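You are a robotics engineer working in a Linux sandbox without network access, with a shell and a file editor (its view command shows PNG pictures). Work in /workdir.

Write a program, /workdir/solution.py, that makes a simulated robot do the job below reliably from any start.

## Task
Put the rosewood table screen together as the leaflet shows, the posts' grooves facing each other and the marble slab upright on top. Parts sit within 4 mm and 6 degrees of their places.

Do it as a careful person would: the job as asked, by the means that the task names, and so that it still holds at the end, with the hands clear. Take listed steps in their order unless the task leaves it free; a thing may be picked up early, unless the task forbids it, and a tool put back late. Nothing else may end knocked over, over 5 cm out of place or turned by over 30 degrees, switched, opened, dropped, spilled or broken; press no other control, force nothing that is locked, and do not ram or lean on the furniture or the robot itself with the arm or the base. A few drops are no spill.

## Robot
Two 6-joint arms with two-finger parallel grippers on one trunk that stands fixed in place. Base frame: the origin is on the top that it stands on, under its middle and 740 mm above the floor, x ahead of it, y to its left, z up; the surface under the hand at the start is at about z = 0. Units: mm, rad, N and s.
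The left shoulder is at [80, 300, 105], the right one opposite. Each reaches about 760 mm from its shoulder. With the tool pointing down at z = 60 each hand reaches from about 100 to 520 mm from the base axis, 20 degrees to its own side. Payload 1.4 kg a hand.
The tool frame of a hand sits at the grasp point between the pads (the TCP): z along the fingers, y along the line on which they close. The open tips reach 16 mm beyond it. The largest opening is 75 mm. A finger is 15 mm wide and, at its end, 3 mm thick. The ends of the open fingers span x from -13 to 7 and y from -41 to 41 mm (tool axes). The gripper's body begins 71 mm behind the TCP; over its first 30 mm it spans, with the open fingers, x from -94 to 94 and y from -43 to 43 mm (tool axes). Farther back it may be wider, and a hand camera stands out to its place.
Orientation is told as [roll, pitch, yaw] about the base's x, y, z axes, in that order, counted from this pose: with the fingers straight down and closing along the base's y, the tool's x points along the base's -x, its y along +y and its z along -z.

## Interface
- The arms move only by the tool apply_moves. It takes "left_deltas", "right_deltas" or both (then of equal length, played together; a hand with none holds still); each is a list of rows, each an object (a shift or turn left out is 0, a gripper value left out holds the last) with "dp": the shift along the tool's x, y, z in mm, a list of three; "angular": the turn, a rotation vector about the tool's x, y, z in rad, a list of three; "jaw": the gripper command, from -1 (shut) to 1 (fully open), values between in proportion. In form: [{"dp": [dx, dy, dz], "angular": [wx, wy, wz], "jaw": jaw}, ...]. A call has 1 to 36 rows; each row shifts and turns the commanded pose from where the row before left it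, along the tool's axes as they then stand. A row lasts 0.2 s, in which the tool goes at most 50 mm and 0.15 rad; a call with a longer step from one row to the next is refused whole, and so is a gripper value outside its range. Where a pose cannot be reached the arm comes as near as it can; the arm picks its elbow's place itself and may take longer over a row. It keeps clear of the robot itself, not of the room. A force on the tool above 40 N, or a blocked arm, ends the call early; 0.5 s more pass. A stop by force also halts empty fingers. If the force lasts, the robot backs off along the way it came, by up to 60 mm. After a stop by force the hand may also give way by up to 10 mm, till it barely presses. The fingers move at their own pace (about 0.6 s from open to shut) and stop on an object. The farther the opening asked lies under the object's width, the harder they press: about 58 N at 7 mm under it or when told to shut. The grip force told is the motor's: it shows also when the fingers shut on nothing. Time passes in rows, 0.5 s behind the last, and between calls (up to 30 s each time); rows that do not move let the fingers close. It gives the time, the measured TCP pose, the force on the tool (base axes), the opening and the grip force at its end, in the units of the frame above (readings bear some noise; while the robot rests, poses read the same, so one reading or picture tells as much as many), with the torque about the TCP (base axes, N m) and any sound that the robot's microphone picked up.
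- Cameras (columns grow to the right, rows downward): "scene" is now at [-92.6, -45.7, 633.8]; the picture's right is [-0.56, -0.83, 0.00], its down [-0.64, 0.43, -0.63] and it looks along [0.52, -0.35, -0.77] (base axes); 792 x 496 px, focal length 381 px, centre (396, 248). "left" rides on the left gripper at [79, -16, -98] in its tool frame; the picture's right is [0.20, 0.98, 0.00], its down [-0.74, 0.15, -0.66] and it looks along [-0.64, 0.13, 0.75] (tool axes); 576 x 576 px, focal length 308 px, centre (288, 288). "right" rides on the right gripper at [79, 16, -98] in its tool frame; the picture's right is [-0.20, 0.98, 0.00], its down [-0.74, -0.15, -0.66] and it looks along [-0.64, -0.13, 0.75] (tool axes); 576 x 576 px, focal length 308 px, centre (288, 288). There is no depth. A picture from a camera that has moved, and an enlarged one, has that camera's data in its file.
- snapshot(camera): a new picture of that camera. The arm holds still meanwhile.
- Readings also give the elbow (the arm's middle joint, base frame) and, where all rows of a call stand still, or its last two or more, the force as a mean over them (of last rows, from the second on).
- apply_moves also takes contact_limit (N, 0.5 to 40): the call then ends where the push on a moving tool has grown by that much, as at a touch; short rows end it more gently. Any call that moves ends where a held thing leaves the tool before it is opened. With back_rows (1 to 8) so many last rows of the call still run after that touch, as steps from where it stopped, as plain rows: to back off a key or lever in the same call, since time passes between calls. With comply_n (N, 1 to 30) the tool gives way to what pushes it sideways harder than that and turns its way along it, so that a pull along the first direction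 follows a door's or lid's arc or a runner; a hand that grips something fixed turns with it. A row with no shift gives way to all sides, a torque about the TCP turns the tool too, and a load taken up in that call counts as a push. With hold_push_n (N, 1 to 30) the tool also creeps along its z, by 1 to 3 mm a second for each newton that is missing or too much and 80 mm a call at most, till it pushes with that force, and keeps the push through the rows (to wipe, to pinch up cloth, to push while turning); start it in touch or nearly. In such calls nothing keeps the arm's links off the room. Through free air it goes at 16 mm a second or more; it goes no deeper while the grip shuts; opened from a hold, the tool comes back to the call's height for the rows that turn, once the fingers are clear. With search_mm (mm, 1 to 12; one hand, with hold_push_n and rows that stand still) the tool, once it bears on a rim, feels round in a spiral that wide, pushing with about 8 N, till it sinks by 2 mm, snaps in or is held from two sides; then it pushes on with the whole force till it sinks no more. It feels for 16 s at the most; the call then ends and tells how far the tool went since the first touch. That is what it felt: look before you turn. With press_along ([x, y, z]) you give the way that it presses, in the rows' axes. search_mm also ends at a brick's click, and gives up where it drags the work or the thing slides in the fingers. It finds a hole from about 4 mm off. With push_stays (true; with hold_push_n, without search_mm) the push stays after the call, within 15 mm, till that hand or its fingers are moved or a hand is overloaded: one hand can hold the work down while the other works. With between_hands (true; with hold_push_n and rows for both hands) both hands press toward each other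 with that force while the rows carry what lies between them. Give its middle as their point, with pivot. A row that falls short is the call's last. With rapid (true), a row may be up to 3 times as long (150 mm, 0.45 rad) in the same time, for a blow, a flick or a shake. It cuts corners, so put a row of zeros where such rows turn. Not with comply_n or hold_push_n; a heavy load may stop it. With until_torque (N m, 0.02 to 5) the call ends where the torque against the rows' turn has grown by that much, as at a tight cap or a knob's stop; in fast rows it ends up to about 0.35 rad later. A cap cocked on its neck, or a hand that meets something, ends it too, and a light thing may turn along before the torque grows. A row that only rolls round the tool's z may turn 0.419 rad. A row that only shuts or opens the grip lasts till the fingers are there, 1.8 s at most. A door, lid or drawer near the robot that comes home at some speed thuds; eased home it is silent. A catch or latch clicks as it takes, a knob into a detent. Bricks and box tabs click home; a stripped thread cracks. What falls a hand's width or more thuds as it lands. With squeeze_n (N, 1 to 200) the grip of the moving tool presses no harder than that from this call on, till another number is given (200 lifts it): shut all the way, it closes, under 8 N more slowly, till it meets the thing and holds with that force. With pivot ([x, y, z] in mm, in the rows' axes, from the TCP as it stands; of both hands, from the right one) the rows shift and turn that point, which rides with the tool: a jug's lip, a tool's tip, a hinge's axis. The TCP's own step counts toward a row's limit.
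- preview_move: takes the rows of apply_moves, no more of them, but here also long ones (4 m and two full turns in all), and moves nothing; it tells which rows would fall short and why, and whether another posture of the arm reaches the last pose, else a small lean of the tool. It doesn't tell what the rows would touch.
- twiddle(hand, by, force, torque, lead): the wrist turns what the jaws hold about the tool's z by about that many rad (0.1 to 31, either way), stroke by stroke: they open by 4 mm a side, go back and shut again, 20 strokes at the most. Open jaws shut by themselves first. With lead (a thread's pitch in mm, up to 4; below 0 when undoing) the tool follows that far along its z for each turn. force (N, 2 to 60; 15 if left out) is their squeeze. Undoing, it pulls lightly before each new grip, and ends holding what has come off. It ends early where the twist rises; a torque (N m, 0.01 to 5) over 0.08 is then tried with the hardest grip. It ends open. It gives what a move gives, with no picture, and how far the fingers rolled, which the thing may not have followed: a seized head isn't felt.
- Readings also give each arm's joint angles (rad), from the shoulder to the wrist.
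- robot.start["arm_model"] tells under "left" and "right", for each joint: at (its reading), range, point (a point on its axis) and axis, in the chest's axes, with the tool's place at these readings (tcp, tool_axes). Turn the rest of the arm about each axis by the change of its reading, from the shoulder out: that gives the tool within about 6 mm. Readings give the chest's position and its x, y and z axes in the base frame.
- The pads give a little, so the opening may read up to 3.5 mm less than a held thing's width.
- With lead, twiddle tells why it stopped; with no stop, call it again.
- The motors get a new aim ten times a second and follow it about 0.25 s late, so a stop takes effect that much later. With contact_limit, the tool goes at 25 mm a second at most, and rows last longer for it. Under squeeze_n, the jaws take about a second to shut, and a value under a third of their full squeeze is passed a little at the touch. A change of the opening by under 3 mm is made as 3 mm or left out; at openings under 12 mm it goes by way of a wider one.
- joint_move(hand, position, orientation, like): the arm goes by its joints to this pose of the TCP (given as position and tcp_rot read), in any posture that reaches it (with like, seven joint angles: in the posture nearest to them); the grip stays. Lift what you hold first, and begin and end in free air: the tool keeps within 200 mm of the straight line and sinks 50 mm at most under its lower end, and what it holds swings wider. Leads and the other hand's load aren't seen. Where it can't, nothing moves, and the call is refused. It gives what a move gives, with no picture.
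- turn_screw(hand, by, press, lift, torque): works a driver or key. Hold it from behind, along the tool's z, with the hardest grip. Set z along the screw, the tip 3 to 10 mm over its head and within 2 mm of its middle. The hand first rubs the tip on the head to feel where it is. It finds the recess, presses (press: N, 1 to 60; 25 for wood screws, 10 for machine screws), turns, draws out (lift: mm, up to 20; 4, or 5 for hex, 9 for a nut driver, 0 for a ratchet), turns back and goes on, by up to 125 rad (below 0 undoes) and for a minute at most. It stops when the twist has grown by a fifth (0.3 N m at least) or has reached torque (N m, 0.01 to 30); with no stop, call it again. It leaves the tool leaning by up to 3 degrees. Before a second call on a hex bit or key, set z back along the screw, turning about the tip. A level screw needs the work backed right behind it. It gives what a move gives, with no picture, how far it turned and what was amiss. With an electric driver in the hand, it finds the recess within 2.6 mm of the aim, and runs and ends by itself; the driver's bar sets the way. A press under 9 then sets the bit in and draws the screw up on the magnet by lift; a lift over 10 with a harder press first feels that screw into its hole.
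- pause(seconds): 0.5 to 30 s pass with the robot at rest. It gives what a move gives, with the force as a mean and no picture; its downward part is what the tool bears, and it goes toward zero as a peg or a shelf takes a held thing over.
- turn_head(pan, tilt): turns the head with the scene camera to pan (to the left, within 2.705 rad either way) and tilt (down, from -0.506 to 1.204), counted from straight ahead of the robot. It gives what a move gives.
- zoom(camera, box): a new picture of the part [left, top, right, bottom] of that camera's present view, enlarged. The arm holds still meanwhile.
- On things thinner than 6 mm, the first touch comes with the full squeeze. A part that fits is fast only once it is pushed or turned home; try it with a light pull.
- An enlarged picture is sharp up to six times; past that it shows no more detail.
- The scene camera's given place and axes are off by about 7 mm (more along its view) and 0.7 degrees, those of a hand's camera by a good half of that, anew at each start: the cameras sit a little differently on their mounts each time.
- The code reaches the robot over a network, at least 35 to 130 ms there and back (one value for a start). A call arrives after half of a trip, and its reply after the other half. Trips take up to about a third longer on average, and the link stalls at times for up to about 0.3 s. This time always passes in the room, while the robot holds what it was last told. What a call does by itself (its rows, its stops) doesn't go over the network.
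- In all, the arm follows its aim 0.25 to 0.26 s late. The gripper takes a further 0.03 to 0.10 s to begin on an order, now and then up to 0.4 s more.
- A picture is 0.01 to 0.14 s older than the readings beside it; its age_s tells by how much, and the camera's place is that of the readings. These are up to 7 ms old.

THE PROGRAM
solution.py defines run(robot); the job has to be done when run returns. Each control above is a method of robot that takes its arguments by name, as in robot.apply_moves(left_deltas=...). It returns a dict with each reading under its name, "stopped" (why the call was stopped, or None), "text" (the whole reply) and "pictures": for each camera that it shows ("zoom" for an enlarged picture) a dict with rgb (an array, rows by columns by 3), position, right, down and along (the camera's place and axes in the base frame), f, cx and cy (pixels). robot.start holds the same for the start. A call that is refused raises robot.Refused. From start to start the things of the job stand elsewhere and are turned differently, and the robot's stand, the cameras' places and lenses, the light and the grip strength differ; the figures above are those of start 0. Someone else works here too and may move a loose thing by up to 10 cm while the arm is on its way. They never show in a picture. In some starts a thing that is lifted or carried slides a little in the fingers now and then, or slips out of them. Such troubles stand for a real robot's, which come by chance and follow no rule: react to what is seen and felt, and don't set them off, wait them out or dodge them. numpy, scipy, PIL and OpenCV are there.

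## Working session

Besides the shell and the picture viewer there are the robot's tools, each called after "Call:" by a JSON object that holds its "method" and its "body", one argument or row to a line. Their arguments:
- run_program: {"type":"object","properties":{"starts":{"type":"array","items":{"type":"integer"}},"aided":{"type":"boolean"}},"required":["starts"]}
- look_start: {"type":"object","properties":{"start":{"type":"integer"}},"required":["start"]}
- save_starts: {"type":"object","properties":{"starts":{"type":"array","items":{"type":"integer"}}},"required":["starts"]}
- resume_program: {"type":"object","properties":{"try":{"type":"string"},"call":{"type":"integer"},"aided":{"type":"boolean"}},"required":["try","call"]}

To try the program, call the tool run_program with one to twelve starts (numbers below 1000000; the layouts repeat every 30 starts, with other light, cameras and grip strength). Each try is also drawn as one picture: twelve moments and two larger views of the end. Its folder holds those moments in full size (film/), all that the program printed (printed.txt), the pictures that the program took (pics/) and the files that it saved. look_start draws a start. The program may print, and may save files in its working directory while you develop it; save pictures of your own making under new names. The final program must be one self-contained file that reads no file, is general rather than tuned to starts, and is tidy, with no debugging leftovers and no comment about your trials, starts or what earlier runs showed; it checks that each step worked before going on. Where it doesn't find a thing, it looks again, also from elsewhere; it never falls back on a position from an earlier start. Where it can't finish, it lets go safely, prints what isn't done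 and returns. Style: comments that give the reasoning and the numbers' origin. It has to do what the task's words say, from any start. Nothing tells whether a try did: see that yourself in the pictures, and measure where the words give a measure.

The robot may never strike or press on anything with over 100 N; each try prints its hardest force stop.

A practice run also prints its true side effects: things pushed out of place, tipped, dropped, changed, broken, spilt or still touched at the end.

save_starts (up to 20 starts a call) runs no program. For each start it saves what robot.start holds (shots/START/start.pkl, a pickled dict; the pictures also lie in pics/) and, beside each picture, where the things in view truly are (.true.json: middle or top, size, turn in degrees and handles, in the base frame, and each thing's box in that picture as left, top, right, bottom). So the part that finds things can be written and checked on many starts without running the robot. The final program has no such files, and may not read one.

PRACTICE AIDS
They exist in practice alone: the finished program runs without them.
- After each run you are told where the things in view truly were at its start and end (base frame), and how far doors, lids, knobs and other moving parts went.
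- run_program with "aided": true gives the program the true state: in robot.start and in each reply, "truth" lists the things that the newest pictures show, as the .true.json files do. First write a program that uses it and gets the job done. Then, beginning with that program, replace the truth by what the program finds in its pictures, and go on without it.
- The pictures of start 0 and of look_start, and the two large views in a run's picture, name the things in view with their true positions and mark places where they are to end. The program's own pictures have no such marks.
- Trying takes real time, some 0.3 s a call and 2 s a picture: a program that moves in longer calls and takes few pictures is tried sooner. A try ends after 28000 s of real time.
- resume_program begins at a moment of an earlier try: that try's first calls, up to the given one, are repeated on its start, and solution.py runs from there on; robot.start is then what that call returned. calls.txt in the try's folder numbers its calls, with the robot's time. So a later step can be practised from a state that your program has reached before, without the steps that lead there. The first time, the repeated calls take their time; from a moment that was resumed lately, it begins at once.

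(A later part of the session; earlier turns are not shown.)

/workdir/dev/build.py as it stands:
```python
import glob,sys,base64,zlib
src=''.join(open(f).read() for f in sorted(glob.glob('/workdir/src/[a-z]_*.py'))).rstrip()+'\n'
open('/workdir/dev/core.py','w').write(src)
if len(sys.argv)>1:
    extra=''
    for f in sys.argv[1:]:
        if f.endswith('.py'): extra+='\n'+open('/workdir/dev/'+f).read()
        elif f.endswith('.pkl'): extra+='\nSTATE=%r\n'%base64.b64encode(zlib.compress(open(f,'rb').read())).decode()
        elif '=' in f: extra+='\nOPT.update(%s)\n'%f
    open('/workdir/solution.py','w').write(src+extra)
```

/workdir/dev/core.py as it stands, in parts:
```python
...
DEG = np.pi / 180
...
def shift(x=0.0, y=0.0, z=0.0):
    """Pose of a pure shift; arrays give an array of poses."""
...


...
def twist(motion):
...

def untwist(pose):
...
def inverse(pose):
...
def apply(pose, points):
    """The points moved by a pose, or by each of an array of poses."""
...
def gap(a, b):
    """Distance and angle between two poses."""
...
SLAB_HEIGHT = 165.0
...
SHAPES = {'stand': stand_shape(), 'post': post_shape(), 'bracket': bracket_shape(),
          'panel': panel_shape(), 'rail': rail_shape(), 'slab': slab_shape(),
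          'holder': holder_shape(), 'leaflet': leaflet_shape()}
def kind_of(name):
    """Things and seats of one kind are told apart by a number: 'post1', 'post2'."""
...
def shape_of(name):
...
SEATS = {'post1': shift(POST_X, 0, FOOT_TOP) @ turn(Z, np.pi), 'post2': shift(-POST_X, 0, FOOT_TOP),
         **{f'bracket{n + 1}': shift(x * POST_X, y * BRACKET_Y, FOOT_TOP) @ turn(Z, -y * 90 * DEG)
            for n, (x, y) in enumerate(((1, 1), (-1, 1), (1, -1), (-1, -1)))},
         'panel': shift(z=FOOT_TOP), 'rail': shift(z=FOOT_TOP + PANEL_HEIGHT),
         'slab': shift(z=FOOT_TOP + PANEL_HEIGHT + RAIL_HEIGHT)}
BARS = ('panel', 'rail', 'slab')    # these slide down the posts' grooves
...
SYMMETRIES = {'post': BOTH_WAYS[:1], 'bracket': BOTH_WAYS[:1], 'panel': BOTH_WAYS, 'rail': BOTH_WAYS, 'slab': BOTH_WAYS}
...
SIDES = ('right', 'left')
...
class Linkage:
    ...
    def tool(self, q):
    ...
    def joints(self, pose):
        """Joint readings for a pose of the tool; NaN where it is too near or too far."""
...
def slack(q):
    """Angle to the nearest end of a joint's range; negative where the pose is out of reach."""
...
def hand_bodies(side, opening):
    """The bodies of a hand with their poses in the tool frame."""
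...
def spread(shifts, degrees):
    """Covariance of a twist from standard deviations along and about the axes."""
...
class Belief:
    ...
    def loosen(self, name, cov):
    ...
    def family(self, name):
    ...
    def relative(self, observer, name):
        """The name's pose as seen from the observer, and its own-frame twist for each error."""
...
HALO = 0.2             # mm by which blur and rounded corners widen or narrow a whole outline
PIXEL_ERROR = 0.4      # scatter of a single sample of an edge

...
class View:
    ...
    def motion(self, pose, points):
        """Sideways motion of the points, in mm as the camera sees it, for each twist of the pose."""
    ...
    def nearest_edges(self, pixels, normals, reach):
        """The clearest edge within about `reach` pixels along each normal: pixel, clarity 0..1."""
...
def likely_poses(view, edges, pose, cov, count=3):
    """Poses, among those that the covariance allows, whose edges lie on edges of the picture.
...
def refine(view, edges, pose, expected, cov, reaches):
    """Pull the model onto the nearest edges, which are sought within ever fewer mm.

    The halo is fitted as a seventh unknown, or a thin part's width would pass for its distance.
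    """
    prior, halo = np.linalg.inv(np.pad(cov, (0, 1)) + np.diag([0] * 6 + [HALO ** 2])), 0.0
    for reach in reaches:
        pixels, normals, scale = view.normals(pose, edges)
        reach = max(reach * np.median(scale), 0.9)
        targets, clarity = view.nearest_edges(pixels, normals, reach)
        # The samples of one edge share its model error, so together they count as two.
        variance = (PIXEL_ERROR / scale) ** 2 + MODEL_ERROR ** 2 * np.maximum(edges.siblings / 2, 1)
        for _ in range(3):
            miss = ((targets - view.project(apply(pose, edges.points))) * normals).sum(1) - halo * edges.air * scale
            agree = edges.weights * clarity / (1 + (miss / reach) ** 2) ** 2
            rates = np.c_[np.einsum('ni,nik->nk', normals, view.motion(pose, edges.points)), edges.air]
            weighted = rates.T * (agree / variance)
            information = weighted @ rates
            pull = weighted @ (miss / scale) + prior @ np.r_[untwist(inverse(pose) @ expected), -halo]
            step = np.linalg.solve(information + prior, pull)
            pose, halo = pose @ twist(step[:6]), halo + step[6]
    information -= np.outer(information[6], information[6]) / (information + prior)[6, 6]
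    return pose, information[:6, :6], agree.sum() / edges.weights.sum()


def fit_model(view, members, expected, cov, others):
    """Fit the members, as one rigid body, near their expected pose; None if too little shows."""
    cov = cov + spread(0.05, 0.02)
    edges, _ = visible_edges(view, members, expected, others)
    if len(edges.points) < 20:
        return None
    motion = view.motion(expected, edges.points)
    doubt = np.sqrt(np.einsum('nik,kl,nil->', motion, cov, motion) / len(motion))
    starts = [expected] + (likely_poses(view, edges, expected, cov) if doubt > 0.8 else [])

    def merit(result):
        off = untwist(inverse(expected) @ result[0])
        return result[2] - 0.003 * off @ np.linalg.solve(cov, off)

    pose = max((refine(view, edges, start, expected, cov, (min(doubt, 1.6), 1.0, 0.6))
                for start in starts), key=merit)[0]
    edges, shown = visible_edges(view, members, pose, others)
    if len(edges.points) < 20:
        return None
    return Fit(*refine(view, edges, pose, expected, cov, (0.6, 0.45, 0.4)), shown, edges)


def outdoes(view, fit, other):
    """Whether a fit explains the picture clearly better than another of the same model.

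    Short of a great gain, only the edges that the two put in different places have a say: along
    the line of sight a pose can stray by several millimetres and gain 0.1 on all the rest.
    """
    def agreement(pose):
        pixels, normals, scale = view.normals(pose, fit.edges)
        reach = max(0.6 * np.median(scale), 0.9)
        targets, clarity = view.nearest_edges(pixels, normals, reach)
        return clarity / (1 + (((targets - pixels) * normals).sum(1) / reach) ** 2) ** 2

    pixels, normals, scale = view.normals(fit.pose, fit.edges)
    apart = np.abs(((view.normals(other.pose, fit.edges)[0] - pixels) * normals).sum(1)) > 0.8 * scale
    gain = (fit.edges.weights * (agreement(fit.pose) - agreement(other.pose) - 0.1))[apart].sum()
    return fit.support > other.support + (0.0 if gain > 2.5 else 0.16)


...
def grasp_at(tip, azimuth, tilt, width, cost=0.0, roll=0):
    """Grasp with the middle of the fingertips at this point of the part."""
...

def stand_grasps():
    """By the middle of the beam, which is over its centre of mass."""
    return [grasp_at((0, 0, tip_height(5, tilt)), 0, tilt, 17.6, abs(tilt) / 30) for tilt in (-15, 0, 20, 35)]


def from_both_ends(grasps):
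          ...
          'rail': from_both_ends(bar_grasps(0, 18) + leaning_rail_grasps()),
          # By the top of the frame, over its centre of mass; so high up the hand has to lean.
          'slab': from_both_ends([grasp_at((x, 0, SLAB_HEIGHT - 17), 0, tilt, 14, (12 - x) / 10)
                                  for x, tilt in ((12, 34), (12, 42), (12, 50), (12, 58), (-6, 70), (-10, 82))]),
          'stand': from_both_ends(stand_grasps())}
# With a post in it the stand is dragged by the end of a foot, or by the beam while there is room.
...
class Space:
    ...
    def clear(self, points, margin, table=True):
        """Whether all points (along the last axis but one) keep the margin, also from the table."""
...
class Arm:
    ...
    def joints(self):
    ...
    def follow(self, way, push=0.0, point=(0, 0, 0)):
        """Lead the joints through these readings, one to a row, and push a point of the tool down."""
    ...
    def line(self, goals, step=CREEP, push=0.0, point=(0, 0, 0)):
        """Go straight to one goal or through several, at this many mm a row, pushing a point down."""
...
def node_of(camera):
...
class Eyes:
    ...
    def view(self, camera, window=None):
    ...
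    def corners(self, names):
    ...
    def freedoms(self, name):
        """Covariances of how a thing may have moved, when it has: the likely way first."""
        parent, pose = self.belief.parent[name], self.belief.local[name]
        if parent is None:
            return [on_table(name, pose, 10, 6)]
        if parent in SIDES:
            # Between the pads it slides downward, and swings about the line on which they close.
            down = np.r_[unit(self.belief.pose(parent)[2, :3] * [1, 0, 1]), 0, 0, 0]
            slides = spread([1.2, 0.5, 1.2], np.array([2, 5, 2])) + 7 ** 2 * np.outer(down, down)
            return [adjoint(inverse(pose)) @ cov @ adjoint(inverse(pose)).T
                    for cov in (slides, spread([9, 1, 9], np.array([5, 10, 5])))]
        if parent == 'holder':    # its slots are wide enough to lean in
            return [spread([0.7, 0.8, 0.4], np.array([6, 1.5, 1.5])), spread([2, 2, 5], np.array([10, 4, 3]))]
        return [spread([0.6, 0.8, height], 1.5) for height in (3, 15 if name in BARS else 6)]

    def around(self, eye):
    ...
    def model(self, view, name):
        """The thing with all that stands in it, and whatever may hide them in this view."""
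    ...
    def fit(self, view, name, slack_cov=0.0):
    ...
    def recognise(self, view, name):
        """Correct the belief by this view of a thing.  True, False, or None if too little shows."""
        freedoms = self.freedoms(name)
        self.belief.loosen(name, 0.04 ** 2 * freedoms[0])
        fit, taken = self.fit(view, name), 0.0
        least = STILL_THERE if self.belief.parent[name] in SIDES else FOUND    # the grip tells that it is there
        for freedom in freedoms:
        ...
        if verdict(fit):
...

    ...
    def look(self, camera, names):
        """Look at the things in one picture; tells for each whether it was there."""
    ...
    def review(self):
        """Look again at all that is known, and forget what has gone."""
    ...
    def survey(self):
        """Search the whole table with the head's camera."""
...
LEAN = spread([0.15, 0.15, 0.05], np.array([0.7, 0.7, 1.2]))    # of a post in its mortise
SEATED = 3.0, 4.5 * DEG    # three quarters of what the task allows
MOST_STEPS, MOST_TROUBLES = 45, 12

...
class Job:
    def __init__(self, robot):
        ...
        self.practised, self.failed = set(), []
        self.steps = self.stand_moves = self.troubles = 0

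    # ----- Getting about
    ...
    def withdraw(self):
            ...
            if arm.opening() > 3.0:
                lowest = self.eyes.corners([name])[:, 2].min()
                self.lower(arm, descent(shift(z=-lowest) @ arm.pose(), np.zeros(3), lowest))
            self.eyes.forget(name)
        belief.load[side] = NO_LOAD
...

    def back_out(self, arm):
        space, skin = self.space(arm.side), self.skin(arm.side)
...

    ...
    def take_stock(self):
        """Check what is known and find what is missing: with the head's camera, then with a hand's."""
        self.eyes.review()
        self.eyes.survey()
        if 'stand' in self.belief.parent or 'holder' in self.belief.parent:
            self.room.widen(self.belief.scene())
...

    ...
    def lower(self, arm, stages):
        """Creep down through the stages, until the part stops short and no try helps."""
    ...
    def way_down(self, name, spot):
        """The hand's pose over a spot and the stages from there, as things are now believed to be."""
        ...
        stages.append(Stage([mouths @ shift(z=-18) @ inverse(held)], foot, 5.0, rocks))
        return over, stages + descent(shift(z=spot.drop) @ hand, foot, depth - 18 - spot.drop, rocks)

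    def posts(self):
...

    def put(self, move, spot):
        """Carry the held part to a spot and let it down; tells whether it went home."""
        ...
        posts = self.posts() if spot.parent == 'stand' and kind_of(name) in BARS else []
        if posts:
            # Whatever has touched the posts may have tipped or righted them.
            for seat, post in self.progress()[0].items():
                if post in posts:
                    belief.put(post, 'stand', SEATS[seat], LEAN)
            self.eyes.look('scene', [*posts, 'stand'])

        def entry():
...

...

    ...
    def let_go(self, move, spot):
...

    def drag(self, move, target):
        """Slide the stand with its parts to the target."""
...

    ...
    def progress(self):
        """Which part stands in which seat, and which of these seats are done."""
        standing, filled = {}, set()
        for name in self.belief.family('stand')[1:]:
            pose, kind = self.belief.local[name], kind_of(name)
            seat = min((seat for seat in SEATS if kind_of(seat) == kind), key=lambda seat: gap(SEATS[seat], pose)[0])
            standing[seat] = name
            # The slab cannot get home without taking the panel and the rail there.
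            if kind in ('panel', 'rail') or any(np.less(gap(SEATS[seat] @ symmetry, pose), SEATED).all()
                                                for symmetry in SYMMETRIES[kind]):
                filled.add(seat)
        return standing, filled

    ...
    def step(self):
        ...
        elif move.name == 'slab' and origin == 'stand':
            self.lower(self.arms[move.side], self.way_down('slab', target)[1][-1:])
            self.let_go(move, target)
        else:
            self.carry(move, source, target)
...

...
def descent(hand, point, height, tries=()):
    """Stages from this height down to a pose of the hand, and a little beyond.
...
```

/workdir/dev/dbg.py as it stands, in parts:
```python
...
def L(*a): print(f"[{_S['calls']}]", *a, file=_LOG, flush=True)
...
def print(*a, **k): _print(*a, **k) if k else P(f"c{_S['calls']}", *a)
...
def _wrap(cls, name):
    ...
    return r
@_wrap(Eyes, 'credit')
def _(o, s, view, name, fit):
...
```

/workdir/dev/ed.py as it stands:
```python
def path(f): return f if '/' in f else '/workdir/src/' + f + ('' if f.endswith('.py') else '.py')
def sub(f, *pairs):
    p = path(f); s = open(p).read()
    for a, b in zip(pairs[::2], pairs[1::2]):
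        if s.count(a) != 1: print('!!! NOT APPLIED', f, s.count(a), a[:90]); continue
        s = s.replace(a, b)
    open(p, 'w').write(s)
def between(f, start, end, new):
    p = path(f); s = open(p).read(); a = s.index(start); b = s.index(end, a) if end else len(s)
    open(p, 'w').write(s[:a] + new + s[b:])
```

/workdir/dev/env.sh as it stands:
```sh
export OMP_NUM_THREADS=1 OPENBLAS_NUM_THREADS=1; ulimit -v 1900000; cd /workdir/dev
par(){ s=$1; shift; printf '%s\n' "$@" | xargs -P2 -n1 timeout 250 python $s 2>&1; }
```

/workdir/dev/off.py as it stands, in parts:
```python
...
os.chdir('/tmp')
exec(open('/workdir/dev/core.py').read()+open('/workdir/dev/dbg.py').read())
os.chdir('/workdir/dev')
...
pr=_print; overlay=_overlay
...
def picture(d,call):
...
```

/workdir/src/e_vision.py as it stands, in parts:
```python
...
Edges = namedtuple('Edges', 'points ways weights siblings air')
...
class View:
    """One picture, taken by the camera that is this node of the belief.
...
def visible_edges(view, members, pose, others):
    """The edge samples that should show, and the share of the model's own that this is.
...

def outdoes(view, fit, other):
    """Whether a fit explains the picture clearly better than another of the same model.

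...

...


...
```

```bash
cd /workdir/runs; cat 02[0-5]*/log.txt | grep credit | awk '{n=$3; sub(/[0-9]+$/,"",n); c=$5+0.4*($7-0.7); if (c>0.40) printf "%s %.1f\n", n, $7}' | sort | uniq -c | awk '{a[$2]=a[$2]" "$3":"$1} END{for(k in a) print k, a[k]}'; sed -n 245,321p ../src/e_vision.py
```

```text
stand  0.9:14 1.0:8
rail  0.5:2 0.6:1 0.7:2 0.8:1 0.9:5 1.0:6
leaflet  0.1:4 0.2:13 0.3:4
holder  0.8:1 0.9:3 1.0:8
bracket  1.0:1
post  0.7:2 0.8:17 0.9:16 1.0:7
    shape = SHAPES[kind]
    corners = apply(rest, shape.corners)
    cloud = random.uniform(corners.min(0) - [12, 12, 0], corners.max(0) + [12, 12, 0], (6000, 3))
    own = apply(inverse(rest), cloud)
    inside = cloud[shape.holds(own, -2.5)][:36]
    skin = apply(rest, shape.skin)
    away = np.linalg.norm(cloud[:1500, None, :2] - skin[::3, :2], axis=2).min(1)
    ring = cloud[:1500][(away > 7) & (away < 11)] * [1, 1, 0]
    # As many at the ends as along the sides, or the table's wooden rim would pass for a post.
    bearings = np.arctan2(*(ring[:, :2] / np.abs(ring[:, :2]).max(0)).T)
    ring = ring[np.cos(bearings - np.arange(36)[:, None] * 137.5 * DEG).argmax(1)]
    # Seen at a slant the thing covers the table behind it, but not the air above that spot.
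    return inside, ring, ring + [0, 0, corners[:, 2].max()]


def silhouettes(view, eye, bodies, grow):
    """Mask of the pixels that these bodies (with poses in the base frame) cover."""
    mask = np.zeros(view.rgb.shape[:2], np.uint8)
    for body, pose in bodies:
        for solid in body.solids:
            seen = apply(inverse(eye) @ pose, solid)
            if (seen[:, 2] > 20).sum() >= 3:
                outline = cv2.convexHull(view.project(seen[seen[:, 2] > 20]).astype(np.int32))
                cv2.fillConvexPoly(mask, outline, 1)
                cv2.polylines(mask, [outline], True, 1, 2 * grow + 1)
    return mask > 0


def colour_match(view, shape, pose, others):
    """How well a thing's colour fills its outline and ends there: 1 at best, 0 by chance.

    The poses of the thing and of the other bodies are in the camera's frame.
    """
    looks, free = view.colour(shape.colour), ~silhouettes(view, np.eye(4), others, 2)
    own, wider = (silhouettes(view, np.eye(4), [(shape, pose)], int(grow * view.focal / pose[2, 3])) for grow in (0, 6))
    inside, beside = looks[own & free], looks[wider & ~own & free]
    return (inside.sum() + 1) / (inside.size + 1) - beside.sum() / (beside.size + 1)


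def lookup(view, eye, image, points, default):
    """The image's values at points of the base frame; the default outside the picture."""
    seen = apply(inverse(eye), points)
    x, y = np.moveaxis(np.clip(view.project(seen) + 0.5, 0, view.size - 1).astype(int), -1, 0)
    return np.where(view.covers(seen, 0), image[y, x], default)


def search(view, eye, covered, kind, rest):
    """Places on the table where the colours fit the thing lying as `rest`: (score, pose), best first.

    Pixels that are `covered` by something known count neither for nor against it.
    """
    unknown = 0.3
    looks = np.where(covered, unknown, view.colour(SHAPES[kind].colour))
    inside, low, high = probes(kind, rest)
    # Cell and angle are such that a probe moves by less than its distance from the outline.
    cell = {'leaflet': 10, 'holder': 6}.get(kind, 4)
    yaws = np.arange(0, 2 * np.pi, 1.4 * cell / SHAPES[kind].radius)
    spots = np.mgrid[-50:680:cell, -690:690:cell, 0:1].reshape(3, -1).T.astype(float)
    anchor = inside[np.linalg.norm(inside[:, :2], axis=1).argmin()] * [1, 1, 0]
    spots = spots[lookup(view, eye, looks, spots + [0, 0, inside[:, 2].min() + 4], 0) > 0.45]
    spots, turns = spots.repeat(len(yaws), 0), np.tile(np.arange(len(yaws)), len(spots))
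    turned = [apply(turn(Z, yaws), points - anchor) for points in (inside, low, high)]
    for count, keep in ((4, 30000), (12, 3000), (36, 300)):
        on, near, above = (lookup(view, eye, looks, spots[:, None] + points[turns, :count], unknown)
                           for points in turned)
        score = on.mean(1) - np.minimum(near, above).mean(1)
        best = np.argsort(-score)[:keep]
        spots, turns, score = spots[best], turns[best], score[best]
    found = []
    for spot, k, value in zip(spots, turns, score):
        pose = shift(*spot) @ turn(Z, yaws[k]) @ shift(*-anchor) @ rest
        centre = pose[:3] @ [*SHAPES[kind].centre, 1]
        if all(np.linalg.norm(centre - other) > 0.35 * SHAPES[kind].radius for _, _, other in found):
            found.append((value, pose, centre))
    return [(value, pose) for value, pose, _ in found]
```

```bash
cd /workdir/dev; . ./env.sh; cp ../src/e_vision.py /tmp/e_old.py; cat > e1.py <<'EOF'
from ed import *
sub('e_vision.py', '''    return pose, information[:6, :6], agree.sum() / edges.weights.sum()
''', '''    return pose, information[:6, :6], agree.sum() / edges.weights.sum()


def agreement(view, pose, edges):
    """How clearly the picture has an edge at each sample, from 0 to 1."""
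    pixels, normals, scale = view.normals(pose, edges)
    reach = max(0.6 * np.median(scale), 0.9)
    targets, clarity = view.nearest_edges(pixels, normals, reach)
    return clarity / (1 + (((targets - pixels) * normals).sum(1) / reach) ** 2) ** 2


def say(view, pose, edges, cov):
    """How much each sample tells of the pose, as its share of the whole.

    A thing may have slid along its long edges; then only the few samples across its end tell.
    """
    rates = np.einsum('ni,nik->nk', view.normals(pose, edges)[1], view.motion(pose, edges.points))
    known = np.linalg.inv(cov) + SAY * rates.T @ rates / len(rates)
    leverage = np.einsum('nk,kn->n', rates, np.linalg.solve(known, rates.T))
    shares = edges.weights * (MIX + np.minimum(leverage / leverage.mean(), 10))
    return shares / shares.sum()
''',
'''    starts = [expected] + (likely_poses(view, edges, expected, cov) if doubt > 0.8 else [])

    def merit(result):
        off = untwist(inverse(expected) @ result[0])
        return result[2] - 0.003 * off @ np.linalg.solve(cov, off)

    pose = max((refine(view, edges, start, expected, cov, (min(doubt, 1.6), 1.0, 0.6))
                for start in starts), key=merit)[0]
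''', '''    starts = [expected] + (likely_poses(view, edges, expected, cov) if doubt > 0.8 else [])
    variances, axes = np.linalg.eigh(cov)
    if variances[-1] > 9 * max(variances[-2], 2):    # it is free to slide along one line
        starts += [expected @ twist(step * axes[:, -1]) for step in np.arange(-21, 22, 3) if step]
    shares = say(view, expected, edges, cov)

    def merit(pose):
        off = untwist(inverse(expected) @ pose)
        return shares @ agreement(view, pose, edges) - 0.003 * off @ np.linalg.solve(cov, off)

    pose = max((refine(view, edges, start, expected, cov, (min(doubt, 1.6), 1.0, 0.6))[0] for start in starts), key=merit)
''',
'''    def agreement(pose):
        pixels, normals, scale = view.normals(pose, fit.edges)
        reach = max(0.6 * np.median(scale), 0.9)
        targets, clarity = view.nearest_edges(pixels, normals, reach)
        return clarity / (1 + (((targets - pixels) * normals).sum(1) / reach) ** 2) ** 2

''', '',
'''    gain = (fit.edges.weights * (agreement(fit.pose) - agreement(other.pose) - 0.1))[apart].sum()
    return fit.support > other.support + (0.0 if gain > 2.5 else 0.16)
''', '''    gains = agreement(view, fit.pose, fit.edges) - agreement(view, other.pose, fit.edges) - 0.1
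    gain = (fit.edges.weights * gains)[apart].sum()
    return fit.support > other.support + 0.16 - 0.06 * np.clip(gain, 0, 4.5)
''', "PIXEL_ERROR = 0.4 ", "SAY, MIX = 50, 0.3\nPIXEL_ERROR = 0.4 ")
EOF
python e1.py; python build.py; grep -n "eigh" -B3 core.py | head -0; python - <<'EOF'
import numpy as np
EOF
python c5.py 25_start50,25_start35,25_start46,25_start43,25_start60 1
```

```text
50 200 po2 M -0.1 -2.8  0.3|M  0.6 -2.8  0.8|M -0.3 -2.0  0.2|M  0.2 -1.7  0.5|M -0.2 -2.1  0.2|M -0.3 -2.0  0.2|M -0.2 -2.1  0.2
50 271 br2 M  0.1 -4.7  1.4|M  0.1 -4.7  1.4|M  0.1 -4.7  1.4|M -0.4 -4.4  1.0|M  0.2 -4.7  1.6|M -0.1 -4.6  1.2|M  0.3 -4.7  1.8
50 499 slb - -0.1  0.0  0.0|- -0.1  3.0  0.1|- -0.1  7.0  0.1|-  0.0 13.0  0.1|M -2.6  2.3  1.3|M  2.3 -5.9 -1.0|--21.4  6.9  8.0
35 60 po2 M  1.5 -2.3 -2.4|M  1.5 -2.3 -2.4|M  1.6 -2.3 -2.5|M  1.6 -2.3 -2.6|M  1.5 -2.3 -2.7|M  1.6 -2.3 -2.1|M  1.5 -2.4 -3.4
35 187 po1 M  0.3  0.3  0.1|M  0.3  0.3  0.1|M  0.3  0.3  0.1|M  0.3  0.3  0.1|M  0.4 -0.1  0.1|M  0.3  0.3  0.0|M  0.3  0.3  0.1
35 260 br2 M -1.0 -2.0  2.7|M -1.0 -2.0  2.7|M -1.0 -2.0  2.7|M -1.0 -2.0  2.7|M -1.0 -2.0  2.8|M -1.0 -2.0  2.6|M -0.9 -2.1  3.0
35 519 slb - -0.0  0.1  0.0|- -0.2  3.0  0.1|- -0.2  7.0  0.1|- -0.2 13.0  0.1|M -1.9  0.9  0.7|--10.1  5.9  4.0|M  0.5  0.1 -0.3
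46 100 po2 M -6.8 -2.4  8.8|M  0.1  0.1 -0.5|M -6.6 -2.3  8.6|M  0.2  0.2 -0.7|M  0.2  0.2 -0.7|M -6.7 -2.4  9.1|M  0.3  0.2 -1.0
46 492 slb -  0.1  0.0 -0.0|M -2.2  0.1  0.2|- -0.2  7.0  0.0|- -0.2 13.0 -0.0|M -4.1 -5.1  1.5|M -1.7  0.8  0.7|M  4.9  0.1 -0.7
43 419 slb M  0.0  1.1 -0.9|M  8.5  0.8 -3.6|M  6.6  3.5 -2.6|-  0.4 13.0  0.1|M -4.4 -1.6  1.6|M  1.6  4.9 -3.7|M  0.4  1.2 -1.0
60 109 po2 M -0.4 -0.0  0.1|M -0.4 -0.0  0.1|M -0.4 -0.0  0.0|M -0.3 -0.0 -0.0|M -0.4 -0.0 -0.1|M -0.4 -0.0  0.2|M -0.3 -0.0 -0.2
60 212 po1 M  0.6 -0.3 -0.1|M  0.1  0.0 -0.0|M  0.1  0.0 -0.0|M  0.1  0.1 -0.0|M  0.1  0.0 -0.0|M  0.1  0.0 -0.0|M  0.1  0.0  0.0
60 490 slb - -0.0  0.0  0.0|M  0.9  0.4 -0.3|M  1.2  0.5 -0.4|M  2.2  1.0 -0.8|M -0.7 -0.2  0.4|M  2.0  0.8 -0.7|M -1.9 -0.7  0.9
post 20 | 0.3 xy 0.2 1.1 z 1 | 0.8 xy 0.8 2.8 z 1 | 1.0 xy 0.6 1.3 z 1 | 1.0 xy 0.6 1.4 z 1 | 0.8 xy 0.6 2.2 z 1 | 1.0 xy 0.7 1.6 z 2 | 1.0 xy 0.6 1.3 z 1
bracket 15 | 0.1 xy 0.1 0.5 z 0 | 0.9 xy 0.4 0.7 z 2 | 1.0 xy 0.4 0.8 z 2 | 1.0 xy 0.5 0.7 z 2 | 0.7 xy 0.8 1.8 z 2 | 1.0 xy 0.3 1.0 z 1 | 1.0 xy 0.6 0.9 z 2
panel 5 | 0.0 xy 0.4 0.5 z 0 | 1.0 xy 1.0 1.1 z 1 | 1.0 xy 0.9 1.0 z 1 | 1.0 xy 0.9 0.9 z 1 | 1.0 xy 1.1 1.1 z 1 | 1.0 xy 1.0 1.1 z 1 | 1.0 xy 0.9 1.0 z 1
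rail 5 | 0.0 xy 0.0 0.1 z 0 | 1.0 xy 0.3 0.6 z 0 | 1.0 xy 0.2 0.4 z 0 | 1.0 xy 0.2 0.6 z 2 | 1.0 xy 0.3 1.1 z 2 | 1.0 xy 0.2 0.4 z 0 | 1.0 xy 0.2 0.7 z 3
slab 4 | 0.2 xy 0.2 0.6 z 1 | 0.8 xy 1.6 5.6 z 2 | 0.5 xy 0.7 4.2 z 7 | 0.2 xy 0.3 1.4 z 13 | 1.0 xy 3.0 4.4 z 4 | 0.8 xy 1.9 6.5 z 5 | 1.0 xy 1.4 3.6 z 1
76 s
```

```bash
cd /workdir/dev; . ./env.sh; cp /tmp/e_old.py ../src/e_vision.py; cat > e1.py <<'EOF'
from ed import *
sub('e_vision.py', '''def outdoes(view, fit, other):''', '''def agreement(view, pose, edges, reach=0.6):
    """How clearly the picture has an edge within about so many mm of each sample, from 0 to 1."""
    pixels, normals, scale = view.normals(pose, edges)
    reach = max(reach * np.median(scale), 0.9)
    targets, clarity = view.nearest_edges(pixels, normals, reach)
    return clarity / (1 + (((targets - pixels) * normals).sum(1) / reach) ** 2) ** 2


def slide_of(view, members, pose, others):
    """How far a tall thing has slid down along its long edges, which leaves only its ends to tell."""
    def evidence(slide):
        slid = pose @ shift(z=-slide)
        edges, _ = visible_edges(view, members, slid, others)
        ends = Edges(*(field[np.abs(edges.ways[:, 1]) > 0.9] for field in edges))
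        return (agreement(view, slid, ends, 1.2) - 0.3).sum() if len(ends.points) else 0.0

    found = {slide: evidence(slide) for slide in np.arange(0, 24.0)}
    slide = max(found, key=found.get)
    return slide if slide > 1 and found[slide] > max(found[0] + 1.5, 0.8) else 0.0


def outdoes(view, fit, other):''',
'''    def agreement(pose):
        pixels, normals, scale = view.normals(pose, fit.edges)
        reach = max(0.6 * np.median(scale), 0.9)
        targets, clarity = view.nearest_edges(pixels, normals, reach)
        return clarity / (1 + (((targets - pixels) * normals).sum(1) / reach) ** 2) ** 2

''', '',
'''    gain = (fit.edges.weights * (agreement(fit.pose) - agreement(other.pose) - 0.1))[apart].sum()
''', '''    gains = agreement(view, fit.pose, fit.edges) - agreement(view, other.pose, fit.edges) - 0.1
    gain = (fit.edges.weights * gains)[apart].sum()
''')
EOF
python e1.py; python build.py; cat > c9.py <<'EOF'
from off import *
import sys,time
for d in sorted(glob.glob('/workdir/runs/02[1-9]*')+glob.glob('/workdir/runs/018*')):
  try: O=pickle.load(open(d+'/obs.pkl','rb'))
  except Exception: continue
  O=[o for o in O if o['name']=='slab' and o['parent'] in SIDES and o['observer']!='scene camera']
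  for o in O[:4]:
    side=o['parent']
    try: v=View('r',picture(d,o['call']))
    except Exception as e: continue
    oth=[(b,inverse(o['cam'])@p,1.0) for b,p in hand_bodies(side,13.6)[:3]];t=time.time()
    pr(d[-10:],side[0],o['call'],[float(slide_of(v,[(SHAPES['slab'],np.eye(4))],o['measured']@shift(z=s),oth)) for s in (0,3,6,10)],round(time.time()-t,1))
EOF
python c9.py
```

```text
023_start7 r 567 [0.0, 3.0, 6.0, 10.0] 0.1
023_start7 r 573 [0.0, 3.0, 6.0, 10.0] 0.1
023_start7 r 575 [0.0, 2.0, 5.0, 9.0] 0.1
023_start7 r 581 [0.0, 3.0, 6.0, 10.0] 0.1
25_start35 l 511 [0.0, 3.0, 6.0, 10.0] 0.1
25_start35 l 517 [0.0, 3.0, 6.0, 10.0] 0.1
25_start35 l 519 [0.0, 3.0, 6.0, 10.0] 0.1
25_start35 l 524 [0.0, 3.0, 6.0, 10.0] 0.1
25_start43 r 412 [0.0, 2.0, 5.0, 9.0] 0.1
25_start43 r 417 [0.0, 2.0, 5.0, 9.0] 0.1
25_start43 r 419 [0.0, 2.0, 5.0, 9.0] 0.1
25_start43 r 425 [0.0, 2.0, 5.0, 9.0] 0.1
25_start46 l 485 [0.0, 0.0, 0.0, 0.0] 0.1
25_start46 l 490 [0.0, 0.0, 9.0, 13.0] 0.1
25_start46 l 492 [0.0, 0.0, 0.0, 13.0] 0.1
25_start46 l 496 [0.0, 0.0, 0.0, 0.0] 0.1
25_start50 r 492 [0.0, 3.0, 6.0, 10.0] 0.1
25_start50 r 497 [14.0, 17.0, 20.0, 0.0] 0.1
25_start50 r 499 [14.0, 17.0, 20.0, 0.0] 0.1
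25_start50 r 506 [11.0, 14.0, 17.0, 21.0] 0.1
25_start60 r 482 [0.0, 3.0, 6.0, 10.0] 0.1
25_start60 r 488 [0.0, 3.0, 6.0, 10.0] 0.1
25_start60 r 490 [0.0, 3.0, 6.0, 10.0] 0.1
25_start60 r 496 [0.0, 3.0, 6.0, 10.0] 0.1
```

```bash
cd /workdir/dev; . ./env.sh; cat > e1.py <<'EOF'
from ed import *
sub('f_grasps.py', '''          'slab': from_both_ends([grasp_at((x, 0, SLAB_HEIGHT - 17), 0, tilt, 14, (12 - x) / 10)
                                  for x, tilt in ((12, 34), (12, 42), (12, 50), (12, 58), (-6, 70), (-10, 82))]),
''', '''          'slab': from_both_ends(slab_grasps()),
''', '''          # By the top of the frame, over its centre of mass; so high up the hand has to lean.
''', '', '''def stand_grasps():''', '''def slab_grasps():
    """Over its centre of mass, as deep as the palm allows; so high up the hand has to lean."""
    return [grasp_at((x, 0, SLAB_HEIGHT - depth), 0, tilt, 14, (12 - x) / 10) for x, depth, tilt in (
        (12, 26, 34), (12, 26, 42), (12, 25, 50), (12, 22, 58), (-6, 20, 70), (-10, 17, 82))]


def stand_grasps():''')
sub('i_eyes.py', '''        freedoms = self.freedoms(name)
        self.belief.loosen(name, 0.04 ** 2 * freedoms[0])
''', '''        if name == 'slab' and node_of(self.belief.parent[name]) == view.camera:
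            members, others = self.model(view, name)
            if slide := slide_of(view, members, self.belief.relative(view.camera, name)[0], others):
                self.belief.local[name] = self.belief.local[name] @ shift(z=-slide)
                self.belief.loosen(name, spread([1, 0.2, 1.5], 0.3))
        freedoms = self.freedoms(name)
        self.belief.loosen(name, 0.04 ** 2 * freedoms[0])
''', '''        return [spread([0.6, 0.8, height], 1.5) for height in (3, 15 if name in BARS else 6)]
''', '''        if name in BARS:    # they can push the posts aside, or bind
            return [spread([2.5, 1.2, height], np.array([1.2, 0.7, 0.7])) for height in (0.7, 15)]
        return [spread([0.6, 0.8, height], 1.5) for height in (3, 6)]
''')
sub('j_job.py', '''SEATED = 3.0, 4.5 * DEG    # three quarters of what the task allows
''', '''# Of the 4 mm and 6 degrees that the task allows, the rest is for the error of measuring.
SEATED, TRUE, SQUARE = 3.5, 2.5, 4.5 * DEG    # the slab is set true twice before less will do
''', '''        self.steps = self.stand_moves = self.troubles = 0
''', '''        self.steps = self.stand_moves = self.truings = self.troubles = 0
''', '''        self.eyes.review()
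        self.eyes.survey()
''', '''        if self.belief.parent.get('slab') == 'stand':
            self.belief.loosen('slab', self.eyes.freedoms('slab')[0])
            self.measure_posts('slab')
        self.eyes.review()
        self.eyes.survey()
''', '''        return over, stages + descent(shift(z=spot.drop) @ hand, foot, depth - 18 - spot.drop, rocks)
''', '''        # Near the seat that would only push the posts aside.
        *high, last = descent(shift(z=spot.drop) @ hand, foot, depth - 18 - spot.drop, rocks)
        return over, [*stages, *high[:-1], high[-1]._replace(tries=()), last._replace(tries=())]
''', '''    def put(self, move, spot):''', '''    def measure_posts(self, *names):
        """Whatever has touched the posts may have tipped or righted them."""
        for seat, post in self.progress()[0].items():
            if post in self.posts():
                self.belief.put(post, 'stand', SEATS[seat], LEAN)
        self.eyes.look('scene', [*names, *self.posts(), 'stand'])

    def put(self, move, spot):''', '''        if posts:
            # Whatever has touched the posts may have tipped or righted them.
            for seat, post in self.progress()[0].items():
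                if post in posts:
                    belief.put(post, 'stand', SEATS[seat], LEAN)
            self.eyes.look('scene', [*posts, 'stand'])
''', '''        if posts:
            self.measure_posts()
''', '''        standing, filled = {}, set()
        for name in self.belief.family('stand')[1:]:
''', '''        standing, filled, parts = {}, set(), self.belief.family('stand')[1:]
        for name in parts:
''', '''            # The slab cannot get home without taking the panel and the rail there.
            if kind in ('panel', 'rail') or any(np.less(gap(SEATS[seat] @ symmetry, pose), SEATED).all()
                                                for symmetry in SYMMETRIES[kind]):
                filled.add(seat)
''', '''            middle, near = shift(*shape_of(name).centre), TRUE if kind == 'slab' and self.truings < 2 else SEATED
            home = any(np.less(gap(SEATS[seat] @ symmetry @ middle, pose @ middle), (near, SQUARE)).all()
                       for symmetry in SYMMETRIES[kind])
            # The slab cannot be home without the panel, the rail and the posts being so.
            if home or kind in ('post', 'panel', 'rail') and 'panel' in parts:
                filled.add(seat)
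''', '''            self.lower(self.arms[move.side], self.way_down('slab', target)[1][-1:])
            self.let_go(move, target)
''', '''            self.true_up(move, target)
''', '''    def drag(self, move, target):''', '''    def true_up(self, move, target):
        """Slide the slab over its seat, which takes rail and posts along, and press it down."""
        self.truings += 1
        stages = self.way_down('slab', target)[1]
        self.arms[move.side].line(stages[-1].way)
        self.lower(self.arms[move.side], [stages[-1]._replace(tries=stages[2].tries)])
        self.let_go(move, target)

    def drag(self, move, target):''',
'''                lowest = self.eyes.corners([name])[:, 2].min()
                self.lower(arm, descent(shift(z=-lowest) @ arm.pose(), np.zeros(3), lowest))
''', '''                self.set_down(arm)
''', '''    def back_out(self, arm):''', '''    def set_down(self, arm):
        """Lower the hand until it or its load meets something: straight down, or else by the shoulder."""
        space, skin, drops = self.space(arm.side), self.skin(arm.side), np.arange(0, 400, 2.0)
        plumb = space.arm.joints(shift(z=-drops) @ arm.pose())
        for way in (plumb, arm.joints() + np.outer(drops / 400, [0, 1, 0, 0, 0, 0])):
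            way = way[:(slack(way) > 0).argmin() or None]
            free = space.clear(apply(space.arm.tool(way), skin), 0.5)
            if not free.all():
                return arm.follow(way[:free.argmin() + 1:2])

    def back_out(self, arm):''')
sub('dev/dbg.py'.replace('dev/','/workdir/dev/'), "@_wrap(Eyes, 'credit')", '''_slide_of = slide_of
def slide_of(*a):
    r = _slide_of(*a)
    if r: L('## slab slid', r)
    return r
@_wrap(Job, 'progress')
def _(o, s):
    r = o(s)
    if s.belief.parent.get('slab') == 'stand' and _S.get('prog') != _S['calls']:
        _S['prog'] = _S['calls']; L('## offsets', *[f"{n}{(s.belief.local[n] @ [*shape_of(n).centre, 1] - SEATS[k] @ [*shape_of(n).centre, 1])[:3]}" for k, n in r[0].items() if kind_of(n) in ('post', 'slab')])
    return r
@_wrap(Eyes, 'credit')''')
EOF
python e1.py; python build.py; grep -n "centre" ../src/a_geometry.py; python - <<'EOF'
import sys; sys.path.insert(0,'/workdir/dev')
from core import *
for k in SHAPES: print(k, SHAPES[k].centre)
print(len(descent(np.eye(4),0,125-18-36)),len(descent(np.eye(4),0,70.6-18)),len(descent(np.eye(4),0,86.6-18-36)))
EOF
```

```text
116:def rod(centre, radius, axis, ends):
119:    return prism(centre + radius * np.c_[np.cos(angles), np.sin(angles)], axis, ends)
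151:        self.centre = (self.corners.min(0) + self.corners.max(0)) / 2
152:        self.radius = np.linalg.norm(self.corners - self.centre, axis=1).max()
169:        near = np.linalg.norm(np.cross(unit(points - eye), self.centre - eye), axis=1)
stand [ 0.   0.  13.8]
post [ 0.   0.  53.5]
bracket [ 0.25  0.   24.35]
panel [ 0.   0.  19.2]
rail [0. 0. 8.]
slab [ 0.   0.  82.5]
holder [-3.55  0.   10.4 ]
leaflet [  0.   96.5 132.5]
5 4 3
```

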